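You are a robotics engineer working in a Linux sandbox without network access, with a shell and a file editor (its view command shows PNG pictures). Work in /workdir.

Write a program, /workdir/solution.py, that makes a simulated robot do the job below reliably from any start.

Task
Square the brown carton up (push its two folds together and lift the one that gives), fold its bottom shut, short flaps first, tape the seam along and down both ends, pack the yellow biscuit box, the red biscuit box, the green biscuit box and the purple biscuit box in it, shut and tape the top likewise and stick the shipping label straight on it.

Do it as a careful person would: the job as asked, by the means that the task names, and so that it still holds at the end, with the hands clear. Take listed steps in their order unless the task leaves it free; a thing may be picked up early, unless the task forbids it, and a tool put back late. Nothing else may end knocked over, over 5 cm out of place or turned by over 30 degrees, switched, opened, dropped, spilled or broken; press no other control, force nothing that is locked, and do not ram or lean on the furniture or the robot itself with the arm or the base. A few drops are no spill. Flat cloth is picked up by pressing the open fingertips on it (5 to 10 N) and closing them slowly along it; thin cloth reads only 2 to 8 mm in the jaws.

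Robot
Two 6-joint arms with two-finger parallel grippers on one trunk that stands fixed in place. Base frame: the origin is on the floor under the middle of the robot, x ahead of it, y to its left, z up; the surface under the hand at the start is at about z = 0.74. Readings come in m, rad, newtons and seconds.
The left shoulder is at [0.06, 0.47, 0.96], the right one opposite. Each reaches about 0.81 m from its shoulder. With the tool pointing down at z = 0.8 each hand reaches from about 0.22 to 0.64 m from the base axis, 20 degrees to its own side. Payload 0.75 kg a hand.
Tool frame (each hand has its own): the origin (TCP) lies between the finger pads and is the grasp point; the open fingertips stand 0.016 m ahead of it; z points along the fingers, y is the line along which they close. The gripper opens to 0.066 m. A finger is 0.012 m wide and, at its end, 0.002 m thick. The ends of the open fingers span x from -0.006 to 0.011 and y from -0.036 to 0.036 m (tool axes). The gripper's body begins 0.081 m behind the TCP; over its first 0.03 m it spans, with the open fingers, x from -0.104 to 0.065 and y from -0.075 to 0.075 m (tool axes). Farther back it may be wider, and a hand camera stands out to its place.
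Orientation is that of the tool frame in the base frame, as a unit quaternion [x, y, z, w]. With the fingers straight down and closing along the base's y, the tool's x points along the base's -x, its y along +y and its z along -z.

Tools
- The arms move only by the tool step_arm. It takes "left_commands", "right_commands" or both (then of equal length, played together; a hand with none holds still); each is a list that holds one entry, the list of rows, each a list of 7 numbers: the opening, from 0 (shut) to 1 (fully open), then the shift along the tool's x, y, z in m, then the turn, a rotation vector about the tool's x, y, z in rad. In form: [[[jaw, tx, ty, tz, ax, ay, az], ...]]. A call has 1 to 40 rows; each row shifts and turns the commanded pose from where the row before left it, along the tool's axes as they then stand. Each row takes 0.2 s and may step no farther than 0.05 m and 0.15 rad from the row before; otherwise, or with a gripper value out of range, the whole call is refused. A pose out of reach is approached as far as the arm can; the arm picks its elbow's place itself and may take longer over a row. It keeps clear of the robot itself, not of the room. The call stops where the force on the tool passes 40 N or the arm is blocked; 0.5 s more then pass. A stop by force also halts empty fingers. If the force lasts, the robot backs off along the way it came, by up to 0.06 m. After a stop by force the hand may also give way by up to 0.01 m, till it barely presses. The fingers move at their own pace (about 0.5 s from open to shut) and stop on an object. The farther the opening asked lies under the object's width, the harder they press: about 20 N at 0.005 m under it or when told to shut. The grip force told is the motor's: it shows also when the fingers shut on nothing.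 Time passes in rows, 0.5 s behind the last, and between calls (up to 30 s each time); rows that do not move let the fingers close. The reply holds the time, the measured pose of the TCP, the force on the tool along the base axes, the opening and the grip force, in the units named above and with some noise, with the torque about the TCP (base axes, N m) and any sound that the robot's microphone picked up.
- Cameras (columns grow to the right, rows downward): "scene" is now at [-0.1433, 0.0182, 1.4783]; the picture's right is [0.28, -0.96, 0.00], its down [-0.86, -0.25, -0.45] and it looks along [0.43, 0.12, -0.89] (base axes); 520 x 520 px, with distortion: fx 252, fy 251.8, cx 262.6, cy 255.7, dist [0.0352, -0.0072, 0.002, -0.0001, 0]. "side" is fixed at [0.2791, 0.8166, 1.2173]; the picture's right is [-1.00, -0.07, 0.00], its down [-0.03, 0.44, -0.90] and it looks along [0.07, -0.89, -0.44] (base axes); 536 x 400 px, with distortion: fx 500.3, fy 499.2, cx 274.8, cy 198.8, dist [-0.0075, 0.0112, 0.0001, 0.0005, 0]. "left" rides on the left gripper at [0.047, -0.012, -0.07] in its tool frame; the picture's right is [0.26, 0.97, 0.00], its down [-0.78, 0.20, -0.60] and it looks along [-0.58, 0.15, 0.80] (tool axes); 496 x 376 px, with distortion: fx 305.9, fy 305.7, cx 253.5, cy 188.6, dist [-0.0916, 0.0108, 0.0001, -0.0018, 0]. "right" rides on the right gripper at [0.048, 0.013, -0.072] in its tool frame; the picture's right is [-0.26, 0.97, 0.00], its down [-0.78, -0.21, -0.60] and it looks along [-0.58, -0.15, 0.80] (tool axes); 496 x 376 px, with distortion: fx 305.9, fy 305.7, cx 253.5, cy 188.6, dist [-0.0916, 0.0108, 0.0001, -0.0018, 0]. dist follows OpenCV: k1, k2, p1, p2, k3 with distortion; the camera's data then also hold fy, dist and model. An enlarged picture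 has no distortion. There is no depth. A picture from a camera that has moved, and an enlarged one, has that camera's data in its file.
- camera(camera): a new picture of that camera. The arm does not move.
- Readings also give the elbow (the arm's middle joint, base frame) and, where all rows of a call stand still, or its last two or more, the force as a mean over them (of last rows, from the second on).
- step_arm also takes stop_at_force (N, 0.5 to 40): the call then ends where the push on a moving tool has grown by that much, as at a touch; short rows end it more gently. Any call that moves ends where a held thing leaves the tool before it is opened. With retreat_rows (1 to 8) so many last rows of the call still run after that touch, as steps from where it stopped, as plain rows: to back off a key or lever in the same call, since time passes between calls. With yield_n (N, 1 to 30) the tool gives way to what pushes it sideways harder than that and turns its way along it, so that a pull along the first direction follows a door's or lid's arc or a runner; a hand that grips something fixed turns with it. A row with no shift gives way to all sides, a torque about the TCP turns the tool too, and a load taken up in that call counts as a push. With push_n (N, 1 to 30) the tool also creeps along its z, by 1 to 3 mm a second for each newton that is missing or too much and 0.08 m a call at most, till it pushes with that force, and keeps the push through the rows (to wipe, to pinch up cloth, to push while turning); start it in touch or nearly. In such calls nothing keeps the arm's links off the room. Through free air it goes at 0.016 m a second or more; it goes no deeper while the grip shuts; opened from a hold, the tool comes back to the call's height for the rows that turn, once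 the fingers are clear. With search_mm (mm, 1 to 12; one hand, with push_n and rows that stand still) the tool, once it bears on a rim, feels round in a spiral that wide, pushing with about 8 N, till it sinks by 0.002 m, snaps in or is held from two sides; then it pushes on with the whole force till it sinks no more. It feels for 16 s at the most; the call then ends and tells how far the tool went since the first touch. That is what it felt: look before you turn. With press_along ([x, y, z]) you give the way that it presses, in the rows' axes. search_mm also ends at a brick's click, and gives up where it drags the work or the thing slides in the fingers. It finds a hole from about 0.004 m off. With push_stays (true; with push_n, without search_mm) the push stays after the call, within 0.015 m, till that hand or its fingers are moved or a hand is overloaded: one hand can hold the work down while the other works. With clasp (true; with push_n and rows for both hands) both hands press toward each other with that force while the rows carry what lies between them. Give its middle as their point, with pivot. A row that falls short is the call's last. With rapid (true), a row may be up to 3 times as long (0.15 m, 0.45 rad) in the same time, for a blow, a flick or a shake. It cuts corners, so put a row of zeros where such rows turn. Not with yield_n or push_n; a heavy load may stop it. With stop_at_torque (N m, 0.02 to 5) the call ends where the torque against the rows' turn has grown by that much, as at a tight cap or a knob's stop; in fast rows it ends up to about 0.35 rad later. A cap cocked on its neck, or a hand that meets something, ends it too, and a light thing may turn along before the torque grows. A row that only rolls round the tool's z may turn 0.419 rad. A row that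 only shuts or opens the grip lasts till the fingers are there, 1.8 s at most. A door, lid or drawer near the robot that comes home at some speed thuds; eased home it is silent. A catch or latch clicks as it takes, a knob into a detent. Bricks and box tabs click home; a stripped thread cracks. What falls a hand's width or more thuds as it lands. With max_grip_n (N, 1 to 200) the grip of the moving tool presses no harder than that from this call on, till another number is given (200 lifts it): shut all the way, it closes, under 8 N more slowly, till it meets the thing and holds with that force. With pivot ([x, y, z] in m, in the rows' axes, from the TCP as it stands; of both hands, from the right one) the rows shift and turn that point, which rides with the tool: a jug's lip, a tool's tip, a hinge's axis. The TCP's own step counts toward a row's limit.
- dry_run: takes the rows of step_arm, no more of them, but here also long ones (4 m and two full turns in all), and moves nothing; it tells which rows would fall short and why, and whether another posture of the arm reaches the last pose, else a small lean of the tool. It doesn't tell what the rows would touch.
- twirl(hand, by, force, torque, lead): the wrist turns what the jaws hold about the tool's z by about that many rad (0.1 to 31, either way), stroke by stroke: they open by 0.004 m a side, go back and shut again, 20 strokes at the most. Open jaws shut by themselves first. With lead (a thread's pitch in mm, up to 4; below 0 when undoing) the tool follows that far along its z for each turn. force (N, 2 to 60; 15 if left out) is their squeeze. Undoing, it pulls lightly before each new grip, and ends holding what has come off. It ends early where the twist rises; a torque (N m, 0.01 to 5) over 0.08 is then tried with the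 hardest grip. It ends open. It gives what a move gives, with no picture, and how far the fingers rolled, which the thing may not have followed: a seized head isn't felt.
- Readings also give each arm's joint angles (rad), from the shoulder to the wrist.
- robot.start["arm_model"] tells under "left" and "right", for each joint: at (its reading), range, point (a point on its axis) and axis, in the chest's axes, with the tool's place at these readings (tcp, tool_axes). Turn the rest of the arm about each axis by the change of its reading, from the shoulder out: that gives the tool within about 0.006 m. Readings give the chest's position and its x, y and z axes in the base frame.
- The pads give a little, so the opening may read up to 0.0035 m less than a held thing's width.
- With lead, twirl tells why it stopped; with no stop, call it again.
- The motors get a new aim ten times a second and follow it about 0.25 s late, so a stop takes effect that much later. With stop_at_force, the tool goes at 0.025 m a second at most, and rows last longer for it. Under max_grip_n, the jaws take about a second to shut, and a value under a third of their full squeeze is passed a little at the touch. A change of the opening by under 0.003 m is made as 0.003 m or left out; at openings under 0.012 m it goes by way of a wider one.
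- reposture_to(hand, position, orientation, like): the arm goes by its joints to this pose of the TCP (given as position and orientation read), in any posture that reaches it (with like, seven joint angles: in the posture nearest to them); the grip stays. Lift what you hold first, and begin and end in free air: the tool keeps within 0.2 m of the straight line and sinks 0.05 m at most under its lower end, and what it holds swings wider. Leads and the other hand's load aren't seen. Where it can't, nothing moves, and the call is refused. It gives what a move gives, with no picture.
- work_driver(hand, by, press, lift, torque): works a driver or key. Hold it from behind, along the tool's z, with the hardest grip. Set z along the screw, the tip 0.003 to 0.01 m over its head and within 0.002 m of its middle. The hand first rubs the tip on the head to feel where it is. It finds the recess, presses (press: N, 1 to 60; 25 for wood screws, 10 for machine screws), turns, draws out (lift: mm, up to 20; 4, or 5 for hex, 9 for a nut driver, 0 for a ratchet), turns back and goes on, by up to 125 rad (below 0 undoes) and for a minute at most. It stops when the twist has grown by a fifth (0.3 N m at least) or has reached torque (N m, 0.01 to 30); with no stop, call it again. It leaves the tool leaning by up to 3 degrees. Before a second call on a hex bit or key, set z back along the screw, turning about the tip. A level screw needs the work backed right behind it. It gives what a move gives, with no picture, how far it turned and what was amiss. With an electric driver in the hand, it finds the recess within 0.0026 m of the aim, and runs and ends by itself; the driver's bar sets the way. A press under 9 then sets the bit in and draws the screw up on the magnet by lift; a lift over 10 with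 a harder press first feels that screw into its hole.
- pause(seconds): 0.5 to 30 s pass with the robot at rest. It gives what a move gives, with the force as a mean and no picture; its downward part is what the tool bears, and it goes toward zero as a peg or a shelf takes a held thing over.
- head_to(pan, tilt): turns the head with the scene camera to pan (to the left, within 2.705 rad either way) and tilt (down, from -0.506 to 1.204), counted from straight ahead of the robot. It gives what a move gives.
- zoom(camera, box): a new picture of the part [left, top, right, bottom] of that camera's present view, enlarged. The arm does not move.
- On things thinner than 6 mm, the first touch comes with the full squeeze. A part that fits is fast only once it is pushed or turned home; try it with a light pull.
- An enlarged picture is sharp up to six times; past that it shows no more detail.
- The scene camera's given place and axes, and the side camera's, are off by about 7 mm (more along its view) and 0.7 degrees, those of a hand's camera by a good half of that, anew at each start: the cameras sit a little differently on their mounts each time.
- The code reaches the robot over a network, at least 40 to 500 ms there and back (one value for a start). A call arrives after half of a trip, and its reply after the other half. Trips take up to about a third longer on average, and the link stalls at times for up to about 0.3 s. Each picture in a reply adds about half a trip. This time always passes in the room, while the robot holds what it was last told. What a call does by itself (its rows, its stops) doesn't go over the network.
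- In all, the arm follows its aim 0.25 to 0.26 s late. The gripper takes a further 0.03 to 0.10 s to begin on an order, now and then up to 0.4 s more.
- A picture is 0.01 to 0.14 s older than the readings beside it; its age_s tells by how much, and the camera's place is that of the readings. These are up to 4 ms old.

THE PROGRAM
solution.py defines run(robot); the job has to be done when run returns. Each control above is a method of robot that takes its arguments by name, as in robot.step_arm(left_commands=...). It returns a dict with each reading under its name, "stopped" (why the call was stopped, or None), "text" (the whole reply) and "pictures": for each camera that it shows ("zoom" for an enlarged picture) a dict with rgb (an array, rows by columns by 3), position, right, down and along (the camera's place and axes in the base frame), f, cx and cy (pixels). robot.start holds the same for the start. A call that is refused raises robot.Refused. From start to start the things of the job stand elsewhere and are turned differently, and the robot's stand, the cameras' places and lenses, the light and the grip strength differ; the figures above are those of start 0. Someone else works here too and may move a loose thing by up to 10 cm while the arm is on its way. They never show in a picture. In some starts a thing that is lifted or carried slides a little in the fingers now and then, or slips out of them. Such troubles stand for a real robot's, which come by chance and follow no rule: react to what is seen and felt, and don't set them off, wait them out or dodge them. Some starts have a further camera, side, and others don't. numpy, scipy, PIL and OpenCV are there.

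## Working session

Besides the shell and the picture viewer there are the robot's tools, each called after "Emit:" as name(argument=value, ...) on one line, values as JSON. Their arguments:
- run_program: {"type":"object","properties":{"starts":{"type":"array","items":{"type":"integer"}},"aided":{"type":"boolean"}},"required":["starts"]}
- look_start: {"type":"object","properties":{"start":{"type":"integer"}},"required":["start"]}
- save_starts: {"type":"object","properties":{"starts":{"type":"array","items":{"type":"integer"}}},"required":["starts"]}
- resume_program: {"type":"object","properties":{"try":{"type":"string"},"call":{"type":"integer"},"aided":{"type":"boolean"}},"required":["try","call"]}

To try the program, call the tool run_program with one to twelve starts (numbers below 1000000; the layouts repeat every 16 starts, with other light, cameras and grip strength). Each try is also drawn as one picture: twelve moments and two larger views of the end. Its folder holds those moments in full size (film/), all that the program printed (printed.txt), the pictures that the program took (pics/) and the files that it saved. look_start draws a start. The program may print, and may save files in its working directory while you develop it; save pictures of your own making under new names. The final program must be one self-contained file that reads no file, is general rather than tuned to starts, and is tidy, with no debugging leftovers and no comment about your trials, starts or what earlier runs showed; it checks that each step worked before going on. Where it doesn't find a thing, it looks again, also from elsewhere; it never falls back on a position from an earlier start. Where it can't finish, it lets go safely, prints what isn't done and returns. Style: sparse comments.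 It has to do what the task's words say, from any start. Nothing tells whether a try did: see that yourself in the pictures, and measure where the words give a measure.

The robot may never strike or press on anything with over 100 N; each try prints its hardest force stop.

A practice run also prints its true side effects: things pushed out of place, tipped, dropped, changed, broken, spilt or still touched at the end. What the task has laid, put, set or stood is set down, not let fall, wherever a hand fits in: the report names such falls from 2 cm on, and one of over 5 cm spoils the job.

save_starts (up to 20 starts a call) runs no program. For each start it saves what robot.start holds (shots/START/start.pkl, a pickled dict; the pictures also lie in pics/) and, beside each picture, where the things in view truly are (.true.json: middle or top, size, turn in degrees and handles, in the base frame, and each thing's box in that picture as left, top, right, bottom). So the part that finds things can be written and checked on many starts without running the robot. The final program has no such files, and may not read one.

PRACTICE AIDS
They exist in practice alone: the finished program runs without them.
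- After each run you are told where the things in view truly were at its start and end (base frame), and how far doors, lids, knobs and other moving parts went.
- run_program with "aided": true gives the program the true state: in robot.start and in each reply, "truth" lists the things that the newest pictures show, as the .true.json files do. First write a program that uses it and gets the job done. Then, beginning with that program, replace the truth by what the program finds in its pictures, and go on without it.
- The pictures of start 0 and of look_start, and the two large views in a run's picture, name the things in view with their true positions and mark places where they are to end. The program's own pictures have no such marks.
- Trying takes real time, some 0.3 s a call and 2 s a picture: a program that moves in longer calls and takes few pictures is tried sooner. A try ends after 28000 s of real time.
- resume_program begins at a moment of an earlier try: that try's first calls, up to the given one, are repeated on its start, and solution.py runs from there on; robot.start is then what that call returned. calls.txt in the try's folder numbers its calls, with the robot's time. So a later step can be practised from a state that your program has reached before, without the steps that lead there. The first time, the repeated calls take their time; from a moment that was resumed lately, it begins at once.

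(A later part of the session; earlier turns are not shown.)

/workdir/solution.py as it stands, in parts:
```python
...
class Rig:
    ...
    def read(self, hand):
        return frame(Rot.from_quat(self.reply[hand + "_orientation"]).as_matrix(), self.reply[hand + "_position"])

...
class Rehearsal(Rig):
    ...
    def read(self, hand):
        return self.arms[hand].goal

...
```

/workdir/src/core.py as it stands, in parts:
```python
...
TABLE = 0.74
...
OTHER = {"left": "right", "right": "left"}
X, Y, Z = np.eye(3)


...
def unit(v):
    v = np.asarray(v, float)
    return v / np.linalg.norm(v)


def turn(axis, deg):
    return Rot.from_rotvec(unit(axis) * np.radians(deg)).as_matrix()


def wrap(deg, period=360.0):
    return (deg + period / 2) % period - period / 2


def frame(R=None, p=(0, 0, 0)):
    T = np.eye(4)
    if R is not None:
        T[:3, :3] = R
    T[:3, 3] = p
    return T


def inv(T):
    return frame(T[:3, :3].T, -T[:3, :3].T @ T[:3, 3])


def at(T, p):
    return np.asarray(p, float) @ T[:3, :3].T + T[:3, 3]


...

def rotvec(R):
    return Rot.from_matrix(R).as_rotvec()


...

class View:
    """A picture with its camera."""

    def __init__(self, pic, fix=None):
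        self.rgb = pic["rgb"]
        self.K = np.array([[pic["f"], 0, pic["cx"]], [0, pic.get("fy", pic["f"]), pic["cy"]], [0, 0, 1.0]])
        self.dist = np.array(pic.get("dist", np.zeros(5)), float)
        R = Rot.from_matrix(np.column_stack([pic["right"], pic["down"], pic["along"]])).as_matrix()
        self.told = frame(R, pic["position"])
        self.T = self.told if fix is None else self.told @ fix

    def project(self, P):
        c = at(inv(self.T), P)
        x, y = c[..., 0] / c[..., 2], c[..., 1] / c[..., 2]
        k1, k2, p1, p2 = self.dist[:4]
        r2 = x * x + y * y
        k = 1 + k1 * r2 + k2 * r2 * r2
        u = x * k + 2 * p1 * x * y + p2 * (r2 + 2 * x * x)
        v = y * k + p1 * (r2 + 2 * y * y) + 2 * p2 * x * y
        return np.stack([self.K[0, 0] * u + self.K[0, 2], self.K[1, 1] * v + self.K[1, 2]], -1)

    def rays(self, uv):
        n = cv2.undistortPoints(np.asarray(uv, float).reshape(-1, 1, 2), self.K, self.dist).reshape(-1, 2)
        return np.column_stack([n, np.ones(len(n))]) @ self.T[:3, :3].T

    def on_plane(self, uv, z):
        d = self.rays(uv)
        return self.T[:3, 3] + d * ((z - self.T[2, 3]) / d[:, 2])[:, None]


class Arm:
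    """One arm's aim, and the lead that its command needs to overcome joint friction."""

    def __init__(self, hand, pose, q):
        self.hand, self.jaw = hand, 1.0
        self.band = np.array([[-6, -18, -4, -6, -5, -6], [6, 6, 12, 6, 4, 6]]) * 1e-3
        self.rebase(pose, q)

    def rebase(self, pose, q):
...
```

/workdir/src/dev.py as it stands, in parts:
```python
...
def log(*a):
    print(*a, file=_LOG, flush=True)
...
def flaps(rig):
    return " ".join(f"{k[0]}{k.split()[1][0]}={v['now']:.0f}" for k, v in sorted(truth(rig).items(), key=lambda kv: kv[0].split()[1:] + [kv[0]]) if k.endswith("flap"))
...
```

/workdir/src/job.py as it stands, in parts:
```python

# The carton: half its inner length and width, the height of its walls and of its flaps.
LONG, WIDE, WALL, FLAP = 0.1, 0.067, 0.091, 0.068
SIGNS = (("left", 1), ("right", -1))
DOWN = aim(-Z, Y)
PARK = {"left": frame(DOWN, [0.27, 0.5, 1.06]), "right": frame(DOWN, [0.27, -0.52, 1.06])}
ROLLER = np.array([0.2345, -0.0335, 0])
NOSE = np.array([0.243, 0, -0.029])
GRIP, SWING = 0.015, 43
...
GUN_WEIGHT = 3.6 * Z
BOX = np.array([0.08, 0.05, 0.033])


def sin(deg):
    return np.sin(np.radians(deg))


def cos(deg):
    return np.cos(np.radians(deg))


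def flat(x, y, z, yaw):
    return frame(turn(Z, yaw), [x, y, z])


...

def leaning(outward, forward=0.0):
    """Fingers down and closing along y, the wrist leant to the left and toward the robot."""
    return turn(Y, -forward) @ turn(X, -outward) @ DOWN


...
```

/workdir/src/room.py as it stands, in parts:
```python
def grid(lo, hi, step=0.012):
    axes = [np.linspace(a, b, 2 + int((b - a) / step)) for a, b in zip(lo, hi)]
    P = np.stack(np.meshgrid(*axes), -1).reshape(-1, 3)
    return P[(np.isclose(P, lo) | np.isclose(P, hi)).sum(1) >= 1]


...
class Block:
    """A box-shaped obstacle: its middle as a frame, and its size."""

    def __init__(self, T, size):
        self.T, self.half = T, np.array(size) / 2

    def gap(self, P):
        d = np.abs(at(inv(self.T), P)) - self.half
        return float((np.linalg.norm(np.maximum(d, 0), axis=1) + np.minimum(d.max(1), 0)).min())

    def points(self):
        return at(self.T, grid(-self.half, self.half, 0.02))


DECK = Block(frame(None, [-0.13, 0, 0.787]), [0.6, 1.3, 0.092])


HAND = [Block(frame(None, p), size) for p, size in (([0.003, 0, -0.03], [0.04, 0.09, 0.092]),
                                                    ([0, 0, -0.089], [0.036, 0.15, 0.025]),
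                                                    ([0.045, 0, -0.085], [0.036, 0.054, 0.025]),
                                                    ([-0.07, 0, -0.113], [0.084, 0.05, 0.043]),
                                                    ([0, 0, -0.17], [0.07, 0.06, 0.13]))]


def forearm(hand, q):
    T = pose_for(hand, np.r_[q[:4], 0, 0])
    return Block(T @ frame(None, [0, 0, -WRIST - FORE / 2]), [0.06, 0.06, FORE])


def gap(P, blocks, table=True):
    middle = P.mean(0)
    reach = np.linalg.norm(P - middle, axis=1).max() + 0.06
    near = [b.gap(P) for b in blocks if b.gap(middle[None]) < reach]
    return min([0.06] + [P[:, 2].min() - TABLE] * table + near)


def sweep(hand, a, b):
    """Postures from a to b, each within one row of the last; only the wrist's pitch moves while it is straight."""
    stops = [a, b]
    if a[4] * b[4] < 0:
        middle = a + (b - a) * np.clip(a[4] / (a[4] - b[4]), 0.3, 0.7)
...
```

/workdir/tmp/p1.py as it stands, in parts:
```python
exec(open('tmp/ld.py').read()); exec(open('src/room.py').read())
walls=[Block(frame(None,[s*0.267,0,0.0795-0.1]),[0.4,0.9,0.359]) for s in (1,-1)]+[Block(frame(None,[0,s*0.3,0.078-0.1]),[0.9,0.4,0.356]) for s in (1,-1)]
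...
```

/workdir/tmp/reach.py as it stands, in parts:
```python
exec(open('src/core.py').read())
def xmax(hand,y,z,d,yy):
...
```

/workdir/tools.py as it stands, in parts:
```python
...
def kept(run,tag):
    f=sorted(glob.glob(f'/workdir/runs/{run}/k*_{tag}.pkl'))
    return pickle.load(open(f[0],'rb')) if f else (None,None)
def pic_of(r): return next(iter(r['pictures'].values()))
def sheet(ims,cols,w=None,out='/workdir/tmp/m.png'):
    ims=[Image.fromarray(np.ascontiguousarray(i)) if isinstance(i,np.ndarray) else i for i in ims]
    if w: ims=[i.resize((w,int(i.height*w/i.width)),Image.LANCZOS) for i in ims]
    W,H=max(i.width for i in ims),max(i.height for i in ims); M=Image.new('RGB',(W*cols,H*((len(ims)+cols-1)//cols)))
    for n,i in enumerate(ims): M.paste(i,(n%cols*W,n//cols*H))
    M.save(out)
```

```bash
cd /workdir && for r in 077 079; do echo "--- $r"; awk '/^def go\(robot\)/{p=1} p' runs/${r}_start3/solution.py; done; cat tmp/ld.py; python3 - <<'E'
exec(open('tools.py').read())
ims=[pic_of(kept(f'080_start{s}','over')[0])['rgb'] for s in (0,1,5,10)]
print([i.shape for i in ims])
sheet(ims,2,620)
r,_=kept('080_start2','over')
print({k:(v if k!='rgb' else v.shape) for k,v in pic_of(r).items()})
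r,_=kept('080_start2','full_scene')
print({k:(v if k!='rgb' else v.shape) for k,v in pic_of(r).items()})
E
```

```text
--- 077
def go(robot):
    j, rig, e = job_at(robot, "076_start3/cp_taped.pkl"); C = j.C = e["C"]
    L = flat(0.433, 0.2, 0.815, 0)
    def lab(tag, P):
        snap(rig, tag, P=P, w=0.11, cams=("scene", "left"))
        snap(rig, tag, P=P, w=0.11, cams=("side",))
        t = truth(rig).get("shipping label"); log(tag, rig.tip("left"), rig.opening("left"), rig.force("left"), t and (t["centre"], t["yaw"], t["tilt"], t["foot_top_z"]), heard(rig))
    def pinch(F, pitch, flip, back=0.0, up=0.0):
        return F @ tip_at([-0.031 - back, 0, up], aim([cos(pitch), 0, -sin(pitch)], flip * Z))
    goal = C @ flat(-0.034, 0, 0.003, -90)
    def take(t, pitch, flip):
        r = t.rig
        r.go("left", jaw=0.45)
        r.enter("left", [pinch(L, pitch, flip, 0.04), pinch(L, pitch, flip), pinch(L, pitch, flip, 0.04, 0.04), pinch(goal, pitch, flip, 0, 0.05), pinch(goal, 28, flip, 0, 0.003)])
        r.settle("left")
        r.go("left", pinch(L, pitch, flip), speed=0.05, rest=1)
    pitch, flip = j.choose(take, [(p, f) for p in (15, 20, 25, 30) for f in (1, -1)])
    take(j, pitch, flip); lab("open", L[:3, 3])
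    rig.go("left", jaw=0, rest=2); lab("shut", L[:3, 3])
    rig.go("left", pinch(L, pitch, flip, 0.01, 0.02), speed=0.03, rest=1); lab("up", L[:3, 3])
    rig.go("left", pinch(L, pitch, flip, 0.03, 0.07), speed=0.04, rest=1); lab("off", L[:3, 3])
    mark(rig, "label", C=C, pitch=pitch, flip=flip)
    if type(rig.robot).__name__ == "Counter":
        from PIL import Image
        Image.fromarray(rig.robot.zoom(camera="scene", box=[230, 150, 320, 240])["pictures"]["zoom"]["rgb"]).save("board.png")
--- 079
def go(robot):
    j, rig, e = job_at(robot, "077_start3/cp_label.pkl"); C = j.C = e["C"]; flip = e["flip"]
    def lab(tag, cams=("scene", "side")):
        snap(rig, tag, P=C[:3, 3], w=0.12, cams=cams)
        j.sight.fresh((225, 215, 285, 275))
        t = truth(rig).get("shipping label"); log(tag, (1000 * at(inv(C), rig.tip("left"))).round(), (1000 * at(inv(C), rig.tip("right"))).round(), rig.opening("left"), t and ((1000 * at(inv(C), t["centre"])).round(), t["yaw"] - yaw_of(C), t["tilt"], t["foot_top_z"]), heard(rig))
        return t
    goal = C @ flat(-0.033, 0, 0.003, -90)
    def pinch(F, pitch, rise, up=0.0, back=0.0):
        return F @ tip_at([0.045 - 0.076 * cos(rise) - back, 0, 0.076 * sin(rise) + up], aim([cos(pitch), 0, -sin(pitch)], flip * Z))
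    def wipe(y, z):
        return goal @ tip_at([y, 0, z], upright(aim([-cos(60), 0, -sin(60)], Y)))
    rig.go("right", jaw=0.45)
    rig.enter("right", [wipe(0.07, 0.06), wipe(0.03, 0), wipe(-0.04, 0)])
    rig.enter("left", [pinch(goal, 25, 32, 0.015), pinch(goal, 25, 5)])
    rig.settle("left")
    t = lab("hover")
    if type(rig.robot).__name__ == "Counter":
        want = at(goal, [0.045 - 0.045 * cos(32), 0, 0])
        fix = flat(*want, wrap(yaw_of(C) - t["yaw"], 180)) @ inv(flat(*t["centre"][:2], want[2], 0))
    else:
        fix = np.eye(4)
    F = fix @ goal
    rig.place(left=pinch(F, 25, 32, 0.015)); lab("fixed", ("scene",))
    rig.go("left", [pinch(F, 25, r) for r in (32, 25, 18, 12, 7)], speed=0.03, rest=1); lab("laid")
    rig.place(right=wipe(0.028, 0.015), speed=0.1)
    rig.go("right", wipe(0.028, 0.0), speed=0.03, push=-6 * Z, rest=2); lab("pinned")
    rig.go("left", pinch(F, 25, 7, 0.003), jaw=0.15, rest=1); lab("opened")
    rig.go("left", pinch(F, 25, 7, 0.006, 0.03), speed=0.03, rest=1); lab("left")
    rig.go("left", pinch(F, 25, 7, 0.06, 0.09), speed=0.1)
    rig.go("right", [wipe(0.04, 0), wipe(-0.04, 0)], speed=0.03, rest=1)
    rig.go("right", wipe(-0.04, 0.03), speed=0.05, push=np.zeros(3))
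    j.park(); lab("end")
    mark(rig, "end", C=C)
import pickle,sys,types
src=''.join(open(f'/workdir/src/{n}.py').read() for n in ('core','room','job'))+open('/workdir/src/dev.py').read().replace('open("log.txt", "w")','sys.stdout')
m=types.ModuleType('<run_path>'); m.sys=sys; exec(src,m.__dict__); sys.modules['<run_path>']=m
globals().update({k:v for k,v in m.__dict__.items() if not k.startswith('__')})
np.set_printoptions(precision=3,suppress=True,linewidth=200)
def cp(n): return pickle.load(open('/workdir/runs/'+n,'rb'))
class Fake:
    """Ideal robot for offline reach checks."""
    class Refused(Exception): pass
    def __init__(self, start):
        self.start=dict(start); self.s=dict(start); self.s['stopped']=None; self.s['text']=''; self.n=0; self.rows=0; self.rig=None; self.trace=[]
    def step_arm(self, **kw):
        self.n+=1
        for h in HANDS:
            g=DECK.gap(hand_points(self.rig.arms[h].goal,self.rig.arms[h].jaw))
            if g<0.018: print('deck gap',self.n,h,round(g,3),self.rig.arms[h].goal[:3,3],self.rig.arms[h].goal[:3,2],self.rig.arms[h].goal[:3,0])
        self.rows+=max(len(v[0]) for k,v in kw.items() if k.endswith('commands'))
        for h in HANDS:
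            self.s[h+'_opening']=0.049; a=self.rig.arms[h]; self.s[h+'_position']=a.goal[:3,3]; self.s[h+'_orientation']=Rot.from_matrix(a.goal[:3,:3]).as_quat(); self.s[h+'_joint angles']=np.insert(a.q,2,0)
        return dict(self.s)
    def pause(self,**k): return dict(self.s)
def fake(start=3):
    r=Fake(pickle.load(open(f'/workdir/shots/{start}/start.pkl','rb'))); rig=Rig(r); r.rig=rig
    j=Job(rig,None); j.note=lambda tag: tag.startswith('rated') and print(tag)
    return j,rig
def explain(hand,path):
    for q in postures(hand,path[0]):
        out=[]
        for A,B in zip(path[:1]+path,path):
            m,q2=margin(hand,[A,B],q); out.append(f"{m:.2f}"); q=q2
            if m<0: out.append(str(q.round(2))+str(B[:3,3].round(3))); 
            if m<=-1: break
        print(hand,*out)
_enter=Rig.enter
def enter(self,hand,path,**k):
    try: return _enter(self,hand,path,**k)
    except Failed:
        if type(self) is Rig: explain(hand,list(np.reshape(path,(-1,4,4))))
        raise
Rig.enter=enter
[(520, 520, 3), (520, 520, 3), (520, 520, 3), (520, 520, 3)]
{'position': array([-0.133 , -0.    ,  1.4859]), 'right': array([-0.0008, -1.    ,  0.    ]), 'down': array([-0.8418,  0.0007, -0.5398]), 'along': array([ 0.5398, -0.0004, -0.8418]), 'f': 477.2, 'cx': 245.3, 'cy': 299.8, 'age_s': 0.023, 'rgb': (520, 520, 3)}
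{'position': array([-0.133 , -0.    ,  1.4859]), 'right': array([-0.0008, -1.    ,  0.    ]), 'down': array([-0.8418,  0.0007, -0.5398]), 'along': array([ 0.5398, -0.0004, -0.8418]), 'f': 252.1, 'cx': 262.6, 'cy': 255.7, 'fy': 251.8, 'dist': array([ 0.0352, -0.0072,  0.002 , -0.0001,  0.    ]), 'model': 'radial', 'age_s': 0.032, 'rgb': (520, 520, 3)}
```

View /workdir/tmp/m.png

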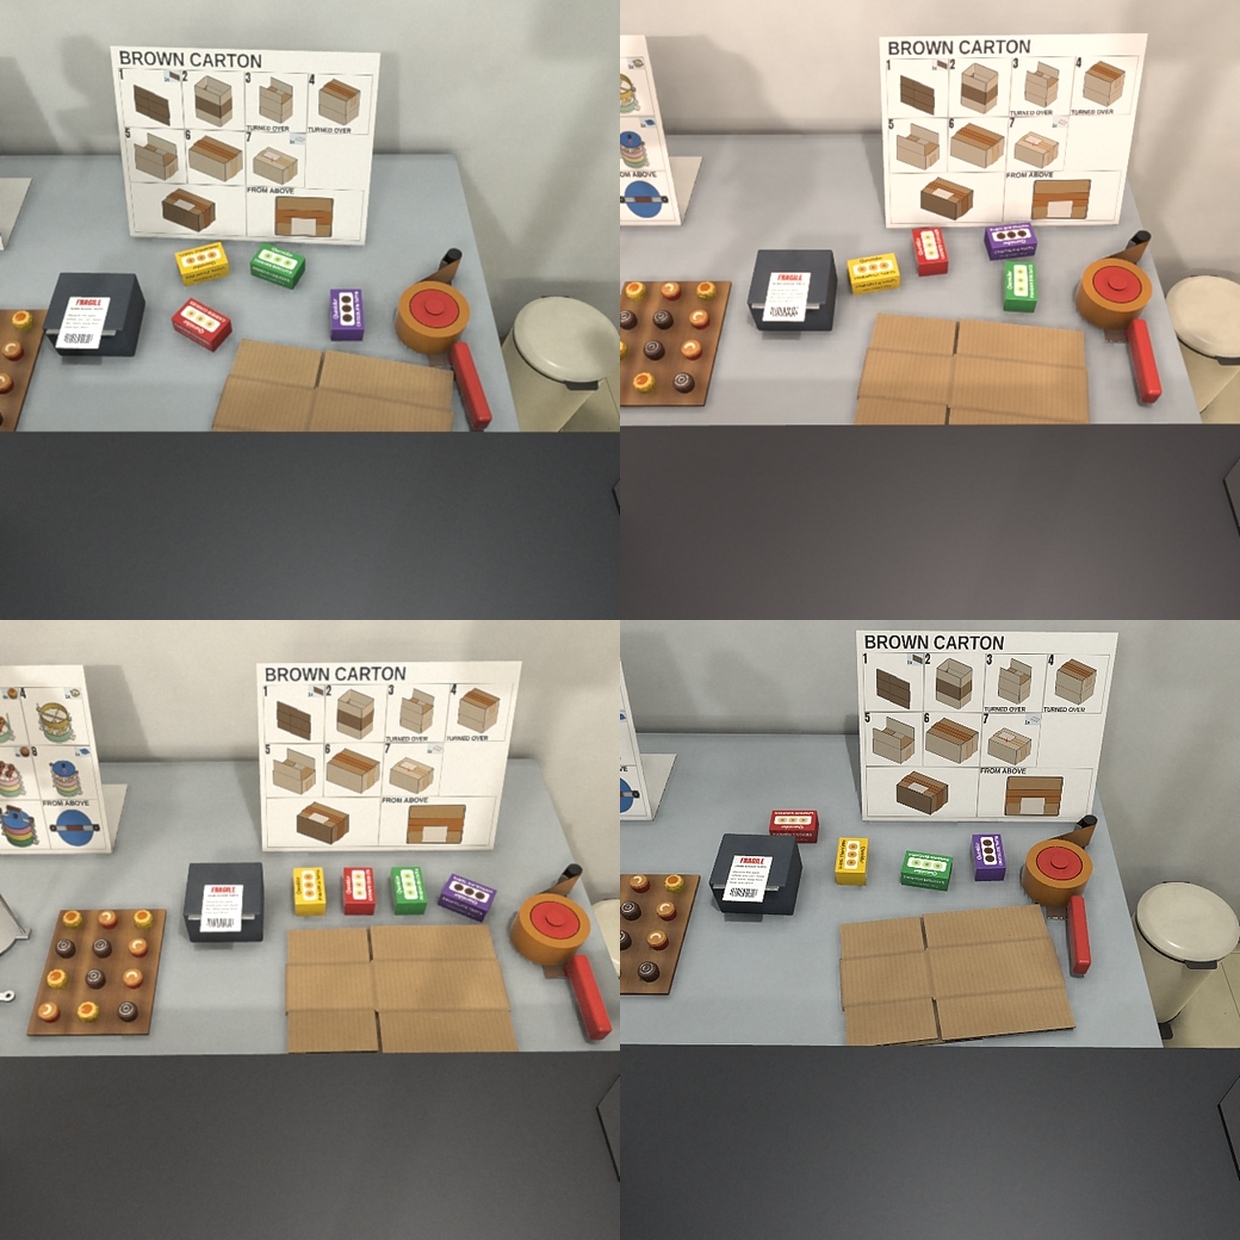

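```bash
cd /workdir && python3 - <<'E'
exec(open('tools.py').read())
for s in (0,1,2,4,5,6,8,10):
    p=pic_of(kept(f'080_start{s}','full_scene')[0]); print(s,p['position'],p['along'],p['f'],p['dist'])
r,_=kept('080_start2','lefthalf')
for t in r['truth']: print({k:v for k,v in t.items() if k!='box'})
ims=[pic_of(kept(f'080_start{s}',t)[0])['rgb'] for s,t in ((2,'full_scene'),(2,'basel'),(2,'baser'),(10,'full_scene'),(10,'baser'),(10,'mast'))]
sheet(ims,3,440)
E
```

```text
0 [-0.1329  0.      1.4859] [ 0.5406  0.0001 -0.8413] 252.0 [ 0.0352 -0.0072  0.002  -0.0001  0.    ]
1 [-0.1329  0.0001  1.486 ] [ 0.5407  0.0003 -0.8412] 238.2 [ 0.0352 -0.0072  0.002  -0.0001  0.    ]
2 [-0.133  -0.      1.4859] [ 0.5398 -0.0004 -0.8418] 252.1 [ 0.0352 -0.0072  0.002  -0.0001  0.    ]
4 [-0.133   0.      1.4858] [ 0.5398  0.0004 -0.8418] 206.6 [ 0.0352 -0.0072  0.002  -0.0001  0.    ]
5 [-0.1329  0.0002  1.4858] [ 0.5399  0.0009 -0.8417] 248.3 [ 0.0352 -0.0072  0.002  -0.0001  0.    ]
6 [-0.1329 -0.0001  1.4859] [ 0.5403 -0.0008 -0.8415] 194.1 [ 0.0352 -0.0072  0.002  -0.0001  0.    ]
8 [-0.1329  0.0001  1.486 ] [ 0.541   0.0008 -0.841 ] 225.8 [ 0.0352 -0.0072  0.002  -0.0001  0.    ]
10 [-0.133   0.      1.4859] [ 0.5399  0.0004 -0.8417] 257.7 [ 0.0352 -0.0072  0.002  -0.0001  0.    ]
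{'name': 'brown carton', 'centre': [0.364, -0.065, 0.742], 'size': [0.2, 0.091, 0.004], 'yaw': -101.0, 'tilt': 0, 'foot_top_z': [0.74, 0.743]}
{'name': 'yellow biscuit box', 'centre': [0.561, -0.026, 0.756], 'size': [0.08, 0.05, 0.033], 'yaw': -134.0, 'tilt': 0, 'foot_top_z': [0.74, 0.773]}
{'name': 'brown carton inside', 'top': [0.325, -0.057, 0.811], 'size': [0.188, 0.123], 'yaw': -101.0}
{'name': 'red biscuit box', 'centre': [0.371, 0.125, 0.756], 'size': [0.08, 0.05, 0.033], 'yaw': -65.0, 'tilt': 0, 'foot_top_z': [0.74, 0.773]}
{'name': 'green biscuit box', 'centre': [0.526, -0.167, 0.756], 'size': [0.08, 0.05, 0.033], 'yaw': -2.0, 'tilt': 0, 'foot_top_z': [0.74, 0.773]}
{'name': 'purple biscuit box', 'centre': [0.511, -0.259, 0.756], 'size': [0.08, 0.05, 0.033], 'yaw': 1.0, 'tilt': 0, 'foot_top_z': [0.74, 0.773]}
{'name': 'shipping label', 'centre': [0.496, 0.124, 0.815], 'size': [0.06, 0.09, 0.0], 'yaw': -85.0, 'tilt': 0, 'foot_top_z': [0.814, 0.816]}
{'name': 'tiffin handle', 'centre': [0.32, 0.545, 0.769], 'size': [0.149, 0.018, 0.059], 'yaw': -90.0, 'tilt': 0, 'foot_top_z': [0.74, 0.799]}
{'name': 'black thumb nut', 'centre': [0.25, 0.513, 0.749], 'size': [0.024, 0.024, 0.018], 'yaw': -90.0, 'tilt': 0, 'foot_top_z': [0.74, 0.758]}
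{'name': 'cashew cookie', 'centre': [0.283, 0.403, 0.759], 'size': [0.029, 0.029, 0.021], 'yaw': -90.0, 'tilt': 0, 'foot_top_z': [0.748, 0.769]}
{'name': 'baked pineapple tart', 'centre': [0.341, 0.403, 0.759], 'size': [0.029, 0.029, 0.021], 'yaw': 51.0, 'tilt': 0, 'foot_top_z': [0.748, 0.769]}
{'name': 'baked pineapple tart', 'centre': [0.283, 0.345, 0.759], 'size': [0.029, 0.029, 0.021], 'yaw': 4.0, 'tilt': 0, 'foot_top_z': [0.748, 0.769]}
{'name': 'chocolate tart', 'centre': [0.399, 0.403, 0.759], 'size': [0.029, 0.029, 0.021], 'yaw': 4.0, 'tilt': 0, 'foot_top_z': [0.748, 0.769]}
{'name': 'chocolate tart', 'centre': [0.341, 0.345, 0.759], 'size': [0.029, 0.029, 0.021], 'yaw': -43.0, 'tilt': 0, 'foot_top_z': [0.748, 0.769]}
{'name': 'red tape gun', 'centre': [0.391, -0.385, 0.769], 'size': [0.307, 0.125, 0.058], 'yaw': 0.0, 'tilt': 0, 'foot_top_z': [0.74, 0.798], 'handles': [[0.298, -0.403, 0.769]]}
{'name': 'tiffin carrier base', 'centre': [0.44, 0.55, 0.803], 'size': [0.15, 0.11, 0.126], 'yaw': -90.0, 'tilt': 0, 'foot_top_z': [0.74, 0.866]}
```

View /workdir/tmp/m.png

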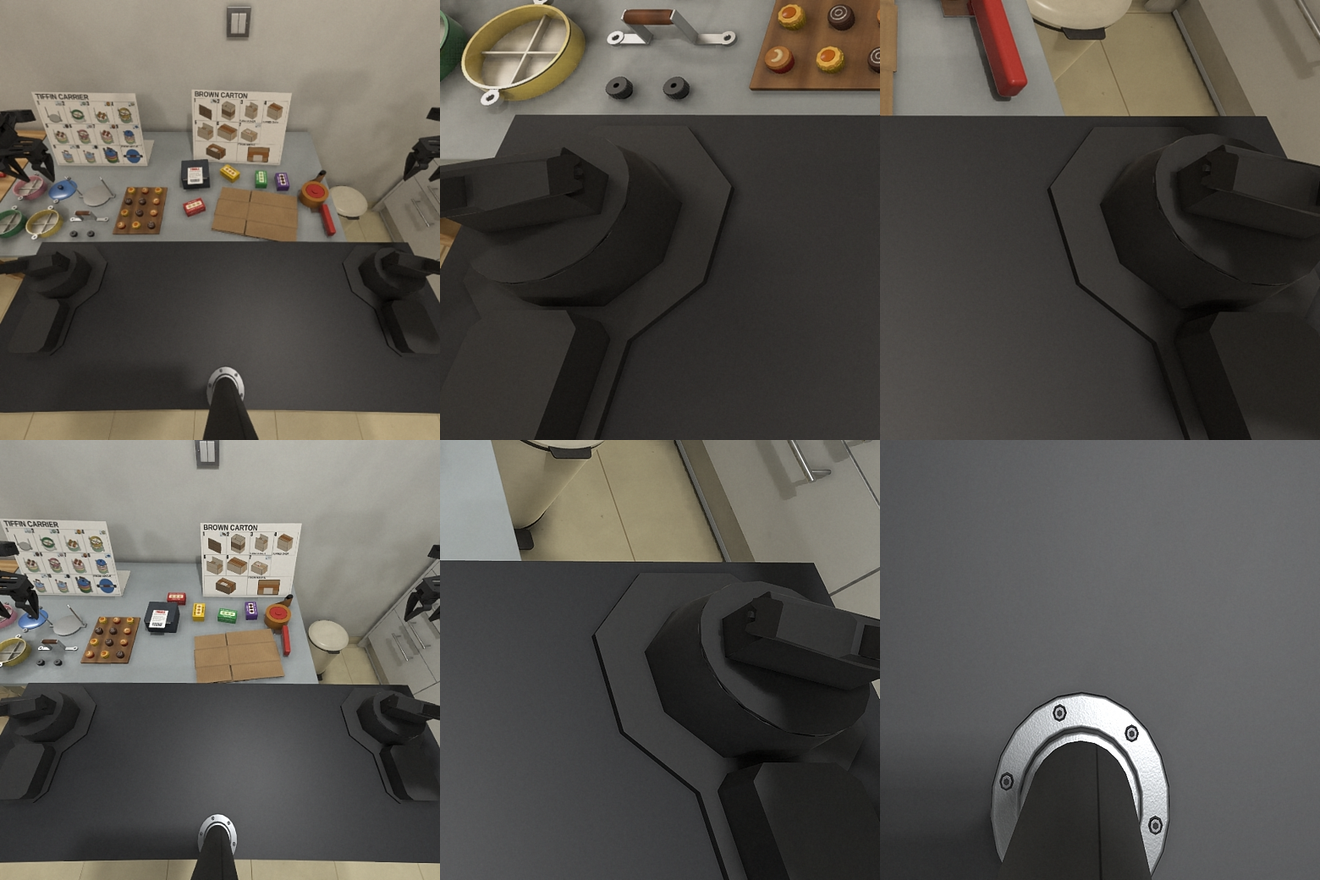

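```bash
cd /workdir && python3 - <<'E'
import re
s=open('src/job.py').read()
a=s.index('def sin(deg)'); b=s.index('def leaning(')
helpers=s[a:b]
s=s[:a]+s[b:]
consts='''# The carton: half its inner length and width, the height of its walls and of its flaps.
LONG, WIDE, WALL, FLAP = 0.1, 0.067, 0.091, 0.068
'''
s=s.replace(consts,'').replace('BOX = np.array([0.08, 0.05, 0.033])\n','').replace('ROLLER = np.array([0.2345, -0.0335, 0])\n','')
open('src/job.py','w').write(s)
c=open('src/core.py').read()
c=c.replace('def rotvec(R):',helpers+'def rotvec(R):')
c=c.replace('X, Y, Z = np.eye(3)\n','X, Y, Z = np.eye(3)\n'+consts+'BOX = np.array([0.08, 0.05, 0.033])\nROLLER = np.array([0.2345, -0.0335, 0])\n')
a=c.index('class View:'); b=c.index('class Arm:')
c=c[:a]+c[b:]
open('src/core.py','w').write(c)
r=open('src/room.py').read()
r=r.replace('''    """A box-shaped obstacle: its middle as a frame, and its size."""

    def __init__(self, T, size):
        self.T, self.half = T, np.array(size) / 2
''','''    """A cuboid or drum: its middle as a frame, its size and its colour."""

    def __init__(self, T, size, colour=None, drum=False):
        self.T, self.half, self.colour, self.drum = T, np.array(size) / 2, colour, drum
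''').replace('''        return at(self.T, grid(-self.half, self.half, 0.02))
''','''        return at(self.T, grid(-self.half, self.half, 0.02))

    def hit(self, eye, rays):
        """How far each ray goes to meet it, and the normal there."""
        o, d = at(inv(self.T), eye) / self.half, rays @ self.T[:3, :3] / self.half + 1e-9
        near, far = (-np.sign(d) - o) / d, (np.sign(d) - o) / d
        if self.drum:
            a, b = (d[:, :2] ** 2).sum(1), d[:, :2] @ o[:2]
            root = np.sqrt(np.maximum(b * b - a * (o[:2] @ o[:2] - 1), 0))
            near[:, :2], far[:, :2] = ((-b - root) / a)[:, None], ((-b + root) / a)[:, None]
        t = near.max(1)
        return np.where((t > 0) & (t < far.min(1)), t, np.inf), self.T[:3, :3].T[near.argmax(1)]

    def edges(self, eye, step):
        """Points along its edges in units of its half size, and the edges' directions."""
        def spread(length):
            n = int(length / step) + 1
            return (np.arange(n) + 0.5) * 2 / n - 1

        lines, corners = [], [(a, b) for a in (-1, 1) for b in (-1, 1)]
        if self.drum:
            o = at(inv(self.T), eye)[:2] / self.half[:2]
            sides = np.arctan2(o[1], o[0]) + np.array([-1, 1]) * np.arccos(1 / max(1, np.hypot(*o)))
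            corners = list(zip(np.cos(sides), np.sin(sides)))
            lines = [([cos(a), sin(a), z], [-sin(a), cos(a), 0]) for a in 180 * spread(6.3 * self.half[0]) for z in (-1, 1)]
        for k in (2,) if self.drum else range(3):
            lines += [(np.insert(np.array(c, float), k, t), np.eye(3)[k]) for c in corners for t in spread(2 * self.half[k])]
        return np.array(lines).swapaxes(0, 1)
''')
open('src/room.py','w').write(r)
E
cat > src/eye.py <<'E'


# Hue with its half width, and least and most saturation, in light that makes the table grey.
COLOURS = {"card": (31, 10, 0.27, 0.57), "tape": (30, 10, 0.57, 1.1), "red": (2, 14, 0.35, 1.1),
           "yellow": (45, 9, 0.55, 1.1), "green": (122, 35, 0.17, 1.1), "purple": (280, 40, 0.17, 1.1)}


def likeness(rgb, colour):
    """From 0 to 1, how much of this colour each pixel is."""
    def ramp(value, width):
        return np.clip(0.5 + value / width, 0, 1)

    h, s, v = np.moveaxis(cv2.cvtColor(np.ascontiguousarray(rgb, np.float32), cv2.COLOR_RGB2HSV), -1, 0)
    if colour == "dark":
        return ramp(0.72 - v, 0.4) * ramp(0.3 - s, 0.1)
    if colour == "white":
        return ramp(v - 1.12, 0.25) * ramp(0.24 - s, 0.1)
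    hue, width, least, most = COLOURS[colour]
    return ramp(width - np.abs(wrap(h - hue)), 5) * ramp(s - least, 0.1) * ramp(most - s, 0.06) * ramp(v - 0.25, 0.1)


class View:
    """A picture with its camera."""

    def __init__(self, pic, fix=np.eye(4), grey=128.0):
        self.rgb = (pic["rgb"] / grey).astype(np.float32)
        self.K = np.array([[pic["f"], 0, pic["cx"]], [0, pic.get("fy", pic["f"]), pic["cy"]], [0, 0, 1.0]])
        self.dist = np.array(pic.get("dist", np.zeros(5)), float)
        R = Rot.from_matrix(np.column_stack([pic["right"], pic["down"], pic["along"]])).as_matrix()
        self.T = frame(R, pic["position"]) @ fix
        self.eye = self.T[:3, 3]

    def project(self, P):
        c = at(inv(self.T), P)
        x, y = np.moveaxis(c[..., :2] / np.maximum(c[..., 2:], 1e-3), -1, 0)
        k1, k2, p1, p2 = self.dist[:4]
        r2 = np.minimum(x * x + y * y, 4)
        k = 1 + k1 * r2 + k2 * r2 * r2
        u = x * k + 2 * p1 * x * y + p2 * (r2 + 2 * x * x)
        v = y * k + p1 * (r2 + 2 * y * y) + 2 * p2 * x * y
        return np.stack([self.K[0, 0] * u + self.K[0, 2], self.K[1, 1] * v + self.K[1, 2]], -1)

    def rays(self, uv):
        n = cv2.undistortPoints(np.asarray(uv, float).reshape(-1, 1, 2), self.K, self.dist).reshape(-1, 2)
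        return np.column_stack([n, np.ones(len(n))]) @ self.T[:3, :3].T

    def on_plane(self, uv, z):
        d = self.rays(uv)
        return self.eye + d * ((z - self.eye[2]) / d[:, 2])[:, None]

    def sample(self, uv):
        return cv2.remap(self.rgb, uv.astype(np.float32), None, cv2.INTER_LINEAR, borderMode=cv2.BORDER_REPLICATE)

    def cast(self, blocks, uv):
        """For each pixel the first block met (-1 for none), its depth and its normal."""
        rays = self.rays(uv)
        depth, normal = map(np.array, zip(*(b.hit(self.eye, rays) for b in blocks)))
        first = depth.argmin(0), np.arange(len(rays))
        return np.where(np.isfinite(depth[first]), first[0], -1), np.minimum(depth[first], 9), normal[first]

    def outline(self, parts, screens):
        """The visible edge points of a model: whose they are, where, their normals and the colours beside them."""
        def depth(P):
            return at(inv(self.T), P)[..., 2]

        step = 7 * max(0.05, np.median([depth(b.T[:3, 3]) for b in parts])) / self.K[0, 0]
        found = [(n, *b.edges(self.eye, step)) for n, b in enumerate(parts) if b.colour]
        owner, place = np.concatenate([np.full(len(p), n) for n, p, _ in found]), np.vstack([p for _, p, _ in found])
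        P = edge_points(parts, owner, place)
        uv = self.project(P)
        along = self.project(P + 1e-4 * np.vstack([d @ parts[n].T[:3, :3].T for n, _, d in found])) - uv
        normal = along[:, ::-1] * [1, -1] / (np.linalg.norm(along, axis=1, keepdims=True) + 1e-12)
        blocks = parts + list(screens)
        (a, da, na), (b, db, nb) = (self.cast(blocks, uv + s * normal) for s in (-0.3, 0.3))
        colours = np.array([b.colour or "hidden" for b in parts] + ["hidden"] * len(screens) + [""])[np.column_stack([a, b])]
        behind = np.column_stack([da, db]) > depth(P)[:, None] + 0.01
        colours[behind & (colours == "hidden")] = ""
        shown = (np.minimum(da, db) > depth(P) - 0.004) & ((a == owner) | (b == owner)) & (colours != "hidden").all(1)
        shown &= (colours[:, 0] != colours[:, 1]) | (np.abs((na * nb).sum(1)) < 0.9) | behind.any(1)
        shown &= ((uv > 4) & (uv < np.array(self.rgb.shape[1::-1]) - 5)).all(1)
        return owner[shown], place[shown], uv[shown], normal[shown], colours[shown]

    def steps(self, uv, normal, colours, reach):
        """Along each normal, the four likeliest steps between the colours: their offsets and strengths."""
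        t = np.arange(-reach - 4, reach + 5)
        line = uv[:, None] + t[:, None] * normal[:, None]
        rgb = np.mean([self.sample(line + s * normal[:, None, ::-1] * [1, -1]) for s in (-2, -1, 0, 1, 2)], 0)
        rise = np.linalg.norm(rgb[:, 2:] - rgb[:, :-2], axis=2) / (rgb[:, 1:-1].mean(2) + 0.3)
        before, here, after = rise[:, 2:-4], rise[:, 3:-3], rise[:, 4:-2]
        gate = np.zeros_like(here)
        for colour in set(colours.ravel()) - {""}:
            like = likeness(rgb, colour)
            a, b = like[:, 1:-7], like[:, 7:-1]
            first, second = (colours == colour).T[..., None]
            gate = np.maximum(gate, np.where(first & second, 0.6 * np.minimum(a, b), (first * 1.0 - second) * (a - b)))
        strength = gate * here ** 2 / (here ** 2 + 0.06 ** 2) * ((here >= before) & (here > after))
        offset = t[4:-4] + np.clip(0.5 * (before - after) / (before + after - 2 * here - 1e-9), -0.5, 0.5)
        best = np.argsort(-strength, axis=1)[:, :4]
        return np.take_along_axis(offset, best, 1), np.take_along_axis(strength, best, 1)


def edge_points(parts, owner, place):
    T, half = np.array([b.T for b in parts])[owner], np.array([b.half for b in parts])[owner]
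    return np.einsum("nij,nj->ni", T[:, :3, :3], place * half) + T[:, :3, 3]


def fit(views, model, guess, doubt, screens=()):
    """The parameters that lay model(*parameters) on the pictures, and the share of its outline that was found."""
    guess, doubt = np.array(guess, float), np.array(doubt, float)
    x, rng = np.zeros(len(guess)), np.random.default_rng(0)
    for spread, starts in ((1.0, 120), (0.35, 30), (0.1, 1), (0.05, 1)):
        parts, *nudged = [model(*(guess + doubt * (x + d))) for d in np.vstack([0 * x, 0.01 * np.eye(len(x))])]
        rows = []
        for view in views:
            owner, place, uv, normal, colours = view.outline(parts, screens)
            if len(uv):
                J = np.column_stack([((view.project(edge_points(p, owner, place)) - uv) * normal).sum(1) / 0.01 for p in nudged])
                reach = int(np.clip(2.5 * spread * np.linalg.norm(J, axis=1).max(), 6, 90))
                rows.append((J, *view.steps(uv, normal, colours, reach), colours[:, 0] != colours[:, 1]))
        if sum(len(r[0]) for r in rows) < 8:
            return guess, 0.0
        J, offset, strength, outer = map(np.concatenate, zip(*rows))
        D = spread * rng.normal(size=(starts, len(x))) * (np.arange(starts) > 0)[:, None]
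        for width in np.geomspace(max(2.0, 0.3 * spread * np.median(np.linalg.norm(J, axis=1))), 1.2, 7):
            miss = offset - (D @ J.T)[..., None]
            near = strength * np.exp(-0.5 * (miss / width) ** 2)
            share = near / (near.sum(2, keepdims=True) + 0.3) / (2 * width) ** 2
            A = (J.T * share.sum(2)[:, None]) @ J + np.eye(len(x))
            D += np.linalg.solve(A, ((share * miss).sum(2) @ J - D - x)[..., None])[..., 0]
        found = (strength * np.exp(-0.5 * ((offset - (D @ J.T)[..., None]) / 1.8) ** 2)).max(2)
        best = np.argmax(found.sum(1) - 0.5 * ((D + x) ** 2).sum(1))
        x += D[best]
    return guess + doubt * x, float(found[best][outer].sum() / max(outer.sum(), 1))


def part(T, middle, size, colour=None, drum=False):
    return Block(T @ frame(None, middle), size, colour, drum)


def moved(T, x, y, z, *rotation):
    """T shifted, and turned about its origin by a rotation vector in degrees, both in base axes."""
    return frame(Rot.from_rotvec(rotation, degrees=True).as_matrix() @ T[:3, :3], T[:3, 3] + [x, y, z])


def carton_parts(K, angle, bottom, top):
    """The carton about its middle K (x to the left wall, y to the back one, z to the top); flaps go front, right, back, left."""
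    across = WIDE * np.array([-cos(angle), sin(angle), 0])
    corners = [LONG * X - across, -LONG * X - across, -LONG * X + across, LONG * X + across]
    parts = []
    for n, (a, b) in enumerate(zip(corners, corners[1:] + corners[:1])):
        along, length, hinge = unit(b - a), np.linalg.norm(b - a), WALL / 2 - 0.0035 * (n % 2)
        W = K @ frame(np.column_stack([along, np.cross(Z, along), Z]), (a + b) / 2)
        parts.append(part(W, [0, 0.0015, 0], [length, 0.003, WALL], "card"))
        for s, folds in ((-1, bottom), (1, top)):
            H = W @ frame(turn(X, s * folds[n]), [0, 0, s * hinge])
            parts.append(part(H, [0, 0.0015, s * FLAP / 2], [length - 0.004, 0.003, FLAP], "card"))
    return parts
E
cat > tools.py <<'E'
import sys, json, glob, pickle, os, time
exec(''.join(open(f'/workdir/src/{n}.py').read() for n in ('core','room','eye','sight') if os.path.exists(f'/workdir/src/{n}.py')))
from PIL import Image, ImageDraw
np.set_printoptions(precision=4, suppress=True, linewidth=200)
def load(path):
    p=json.load(open(path.replace('.png','.json'))); p['rgb']=np.array(Image.open(path).convert('RGB')); return p
def show(v,gain=130): return np.clip(v.rgb*gain,0,255).astype(np.uint8)
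def overlay(v,parts,screens=(),k=2,crop=True,gain=130):
    im=Image.fromarray(show(v,gain)).resize((v.rgb.shape[1]*k,v.rgb.shape[0]*k),Image.BICUBIC); d=ImageDraw.Draw(im)
    o,p,uv,n,c=v.outline(parts,screens)
    for (u,w),cc in zip((uv+0.5)*k-0.5,c): d.ellipse([u-1,w-1,u+1,w+1],fill=(0,255,255) if cc[0]!=cc[1] else (255,0,255))
    if crop and len(uv):
        m=(uv.min(0)+uv.max(0))/2*k; h=(np.ptp(uv,axis=0).max()/2+15)*k; im=im.crop((m[0]-h,m[1]-h,m[0]+h,m[1]+h))
    return im
def ortho(v, z, x0,x1,y0,y1, res=0.0005, grid=0.02):
    xs=np.arange(x1,x0,-res); ys=np.arange(y1,y0,-res)
    P=np.stack([*np.meshgrid(xs,ys,indexing='ij'),np.full((len(xs),len(ys)),z)],-1)
    uv=v.project(P).astype(np.float32)
    im=Image.fromarray(cv2.remap(show(v),uv[...,0],uv[...,1],cv2.INTER_CUBIC)); d=ImageDraw.Draw(im)
    if grid:
        for x in np.arange(np.ceil(x0/grid)*grid,x1,grid):
            d.text((0,(x1-x)/res-5),f'{x:.2f}',fill=(255,255,0))
            for y in np.arange(np.ceil(y0/grid)*grid,y1,grid):
                u,w=(y1-y)/res,(x1-x)/res; d.line([u-3,w,u+3,w],fill=(0,255,255)); d.line([u,w-3,u,w+3],fill=(0,255,255))
        for y in np.arange(np.ceil(y0/grid)*grid,y1,grid): d.text(((y1-y)/res-12,0),f'{y:.2f}',fill=(255,255,0))
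    return im
def kept(run,tag):
    f=sorted(glob.glob(f'/workdir/runs/{run}/k*_{tag}.pkl'))
    return pickle.load(open(f[0],'rb')) if f else (None,None)
def pic_of(r): return next(iter(r['pictures'].values()))
def sheet(ims,cols,w=None,out='/workdir/tmp/m.png'):
    ims=[Image.fromarray(np.ascontiguousarray(i)) if isinstance(i,np.ndarray) else i for i in ims]
    if w: ims=[i.resize((w,int(i.height*w/i.width)),Image.LANCZOS) for i in ims]
    W,H=max(i.width for i in ims),max(i.height for i in ims); M=Image.new('RGB',(W*cols,H*((len(ims)+cols-1)//cols)))
    for n,i in enumerate(ims): M.paste(i,(n%cols*W,n//cols*H))
    M.save(out)
E
cat > tmp/cal1.py <<'E'
exec(open('tools.py').read())
def grey_of(pic):
    v=View(pic); P=np.stack(np.meshgrid(np.arange(.24,.6,.005),np.arange(-.3,.3,.005),[TABLE]),-1)[:,:,0]
    c=v.sample(v.project(P)).reshape(-1,3)*128
    ch=np.log(c[:,[0,2]]+1)-np.log(c[:,[1]]+1); ok=(np.abs(ch).max(1)<0.22)&(c[:,1]>70)
    return np.median(c[ok],0)
def truths(run):
    T={}
    for tag in ('over','lefthalf','righthalf'):
        for t in kept(run,tag)[0]['truth']: T[t['name']]=t
    return T
def flat_parts(F):
    K=F@frame(np.column_stack([Y,Z,X]))@frame(None,[-WIDE*cos(2),0.003+WIDE*sin(2),0])
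    return carton_parts(K,2,[0]*4,[0]*4)
DK=Block(frame(None,[-0.03,0,0.81]),[0.4,1.02,0.046])
if __name__=='__main__':
  out={}; ims=[]
  for s in (0,1,2,4,5,6,8,10):
    run=f'080_start{s}'; T=truths(run); g=grey_of(pic_of(kept(run,'over')[0]))
    views=[View(pic_of(kept(run,t)[0]),grey=g) for t in ('lefthalf','righthalf')]
    parts=[Block(flat(*t['centre'][:2],TABLE+.0165,t['yaw']),BOX,n.split()[0]) for n,t in T.items() if n.endswith('biscuit box')]
    c=T.get('brown carton')
    if c: parts+=flat_parts(flat(*c['centre'][:2],TABLE,c['yaw']+90))
    t=T['shipping label']; parts.append(Block(flat(*t['centre'],t['yaw']),[.06,.09,.0004],'white'))
    E=frame(None,views[0].eye)
    def model(*p):
        M=moved(E,*p)@inv(E); return [Block(M@b.T,2*b.half,b.colour) for b in parts]
    t0=time.time(); x,q=fit(views,model,[0]*6,[.007]*3+[.7]*3,[DK])
    print(s,g,x,round(q,2),round(time.time()-t0,1)); out[s]=(inv(views[0].T)@inv(moved(E,*x)@inv(E))@views[0].T,g)
    if s in(2,5): ims+=[overlay(v,model(*x),[DK],crop=False) for v in views[:1]]
  pickle.dump(out,open('tmp/fix1.pkl','wb')); sheet(ims,2,700)
E
python3 tmp/cal1.py
```

```text
0 [160.     164.8242 161.4648] [ 0.004  -0.0017  0.0055 -0.4252  0.6751 -0.0171] 0.86 0.7
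1 [184.4453 176.9062 169.5625] [ 0.0062  0.0026  0.0064 -0.3478  0.0878  0.335 ] 0.82 0.7
2 [140.4375 138.0376 129.7891] [ 0.0048 -0.0037 -0.0013 -0.2756 -0.2942 -0.1789] 0.83 0.7
4 [159.6211 159.2324 159.9004] [-0.0048 -0.004   0.0086  0.6213 -0.1673  0.4969] 0.86 0.8
5 [168.9609 169.0781 161.375 ] [ 0.0042  0.0087 -0.0015 -0.2709  0.6073  0.4536] 0.82 0.8
6 [151.6172 172.2344 181.3867] [-0.0033 -0.0005  0.0103 -0.478   0.634  -0.3708] 0.82 0.7
8 [166.7476 169.25   161.5029] [-0.0029 -0.0032  0.0093 -0.1032  0.6035  0.2457] 0.85 0.7
10 [157.6641 162.6836 161.0156] [-0.0031  0.0037  0.0088  0.5176 -0.2362 -0.0441] 0.78 0.8
```

View /workdir/tmp/m.png

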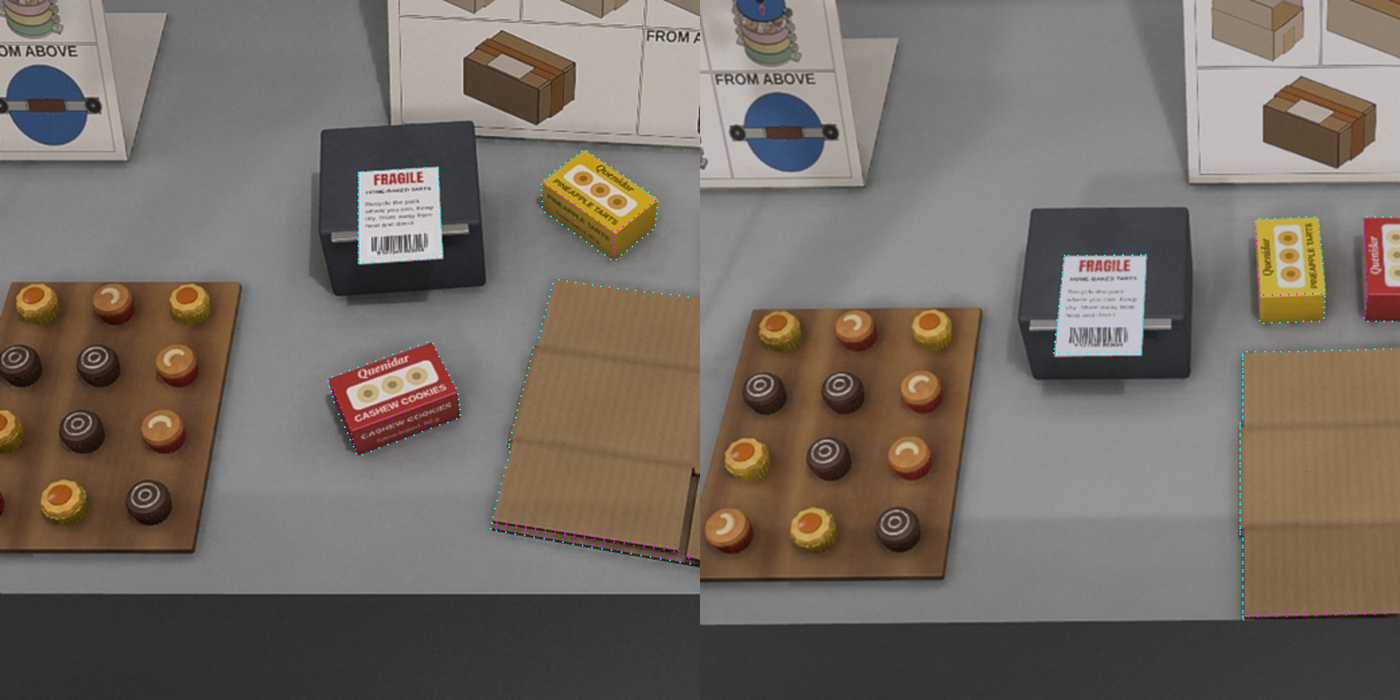

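```bash
cd /workdir && cat > tmp/cal2.py <<'E'
__name__='x'; exec(open('tmp/cal1.py').read())
FIX=pickle.load(open('tmp/fix1.pkl','rb'))
def deck(front,back,left,right,mx,mr,top=0.833):
    return [Block(frame(None,[(front+back)/2,(left+right)/2,top-.005]),[front-back,left-right,.01],'dark'),Block(frame(None,[mx,0,top+.003]),[2*mr,2*mr,.006],'white',True)]
SCR=[Block(frame(None,[0.0,s*.5,.9]),[.2,.2,.13]) for s in (1,-1)]+[Block(frame(None,[-.2,0,1.0]),[.06,.06,.4])]
ims=[]
for s in FIX:
    run=f'080_start{s}'; fix,g=FIX[s]
    views=[View(pic_of(kept(run,t)[0]),fix,g) for t in ('full_scene','basel','baser','mast','over')]
    x,q=fit(views,deck,[.165,-.24,.51,-.51,-.19,.045],[.01,.03,.02,.02,.02,.005],SCR); print(s,x,round(q,2))
    if s in (2,): ims+=[overlay(v,deck(*x),SCR,crop=False) for v in views[:4]]
sheet(ims,2,560)
E
python3 tmp/cal2.py
```

```text
0 [ 0.1758 -0.2409  0.51   -0.5204 -0.2086  0.0437] 0.73
1 [ 0.1766 -0.2405  0.51   -0.5052 -0.2069  0.044 ] 0.71
2 [ 0.1772 -0.2418  0.5201 -0.5199 -0.2079  0.044 ] 0.88
4 [ 0.1769 -0.2397  0.5205 -0.5187 -0.2077  0.0447] 0.84
5 [ 0.175  -0.2403  0.514  -0.5141 -0.2086  0.0446] 0.87
6 [ 0.1772 -0.2395  0.51   -0.5132 -0.2072  0.0443] 0.77
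8 [ 0.1764 -0.2384  0.5101 -0.5177 -0.2064  0.0441] 0.82
10 [ 0.1774 -0.2393  0.5326 -0.51   -0.2077  0.0453] 0.89
```

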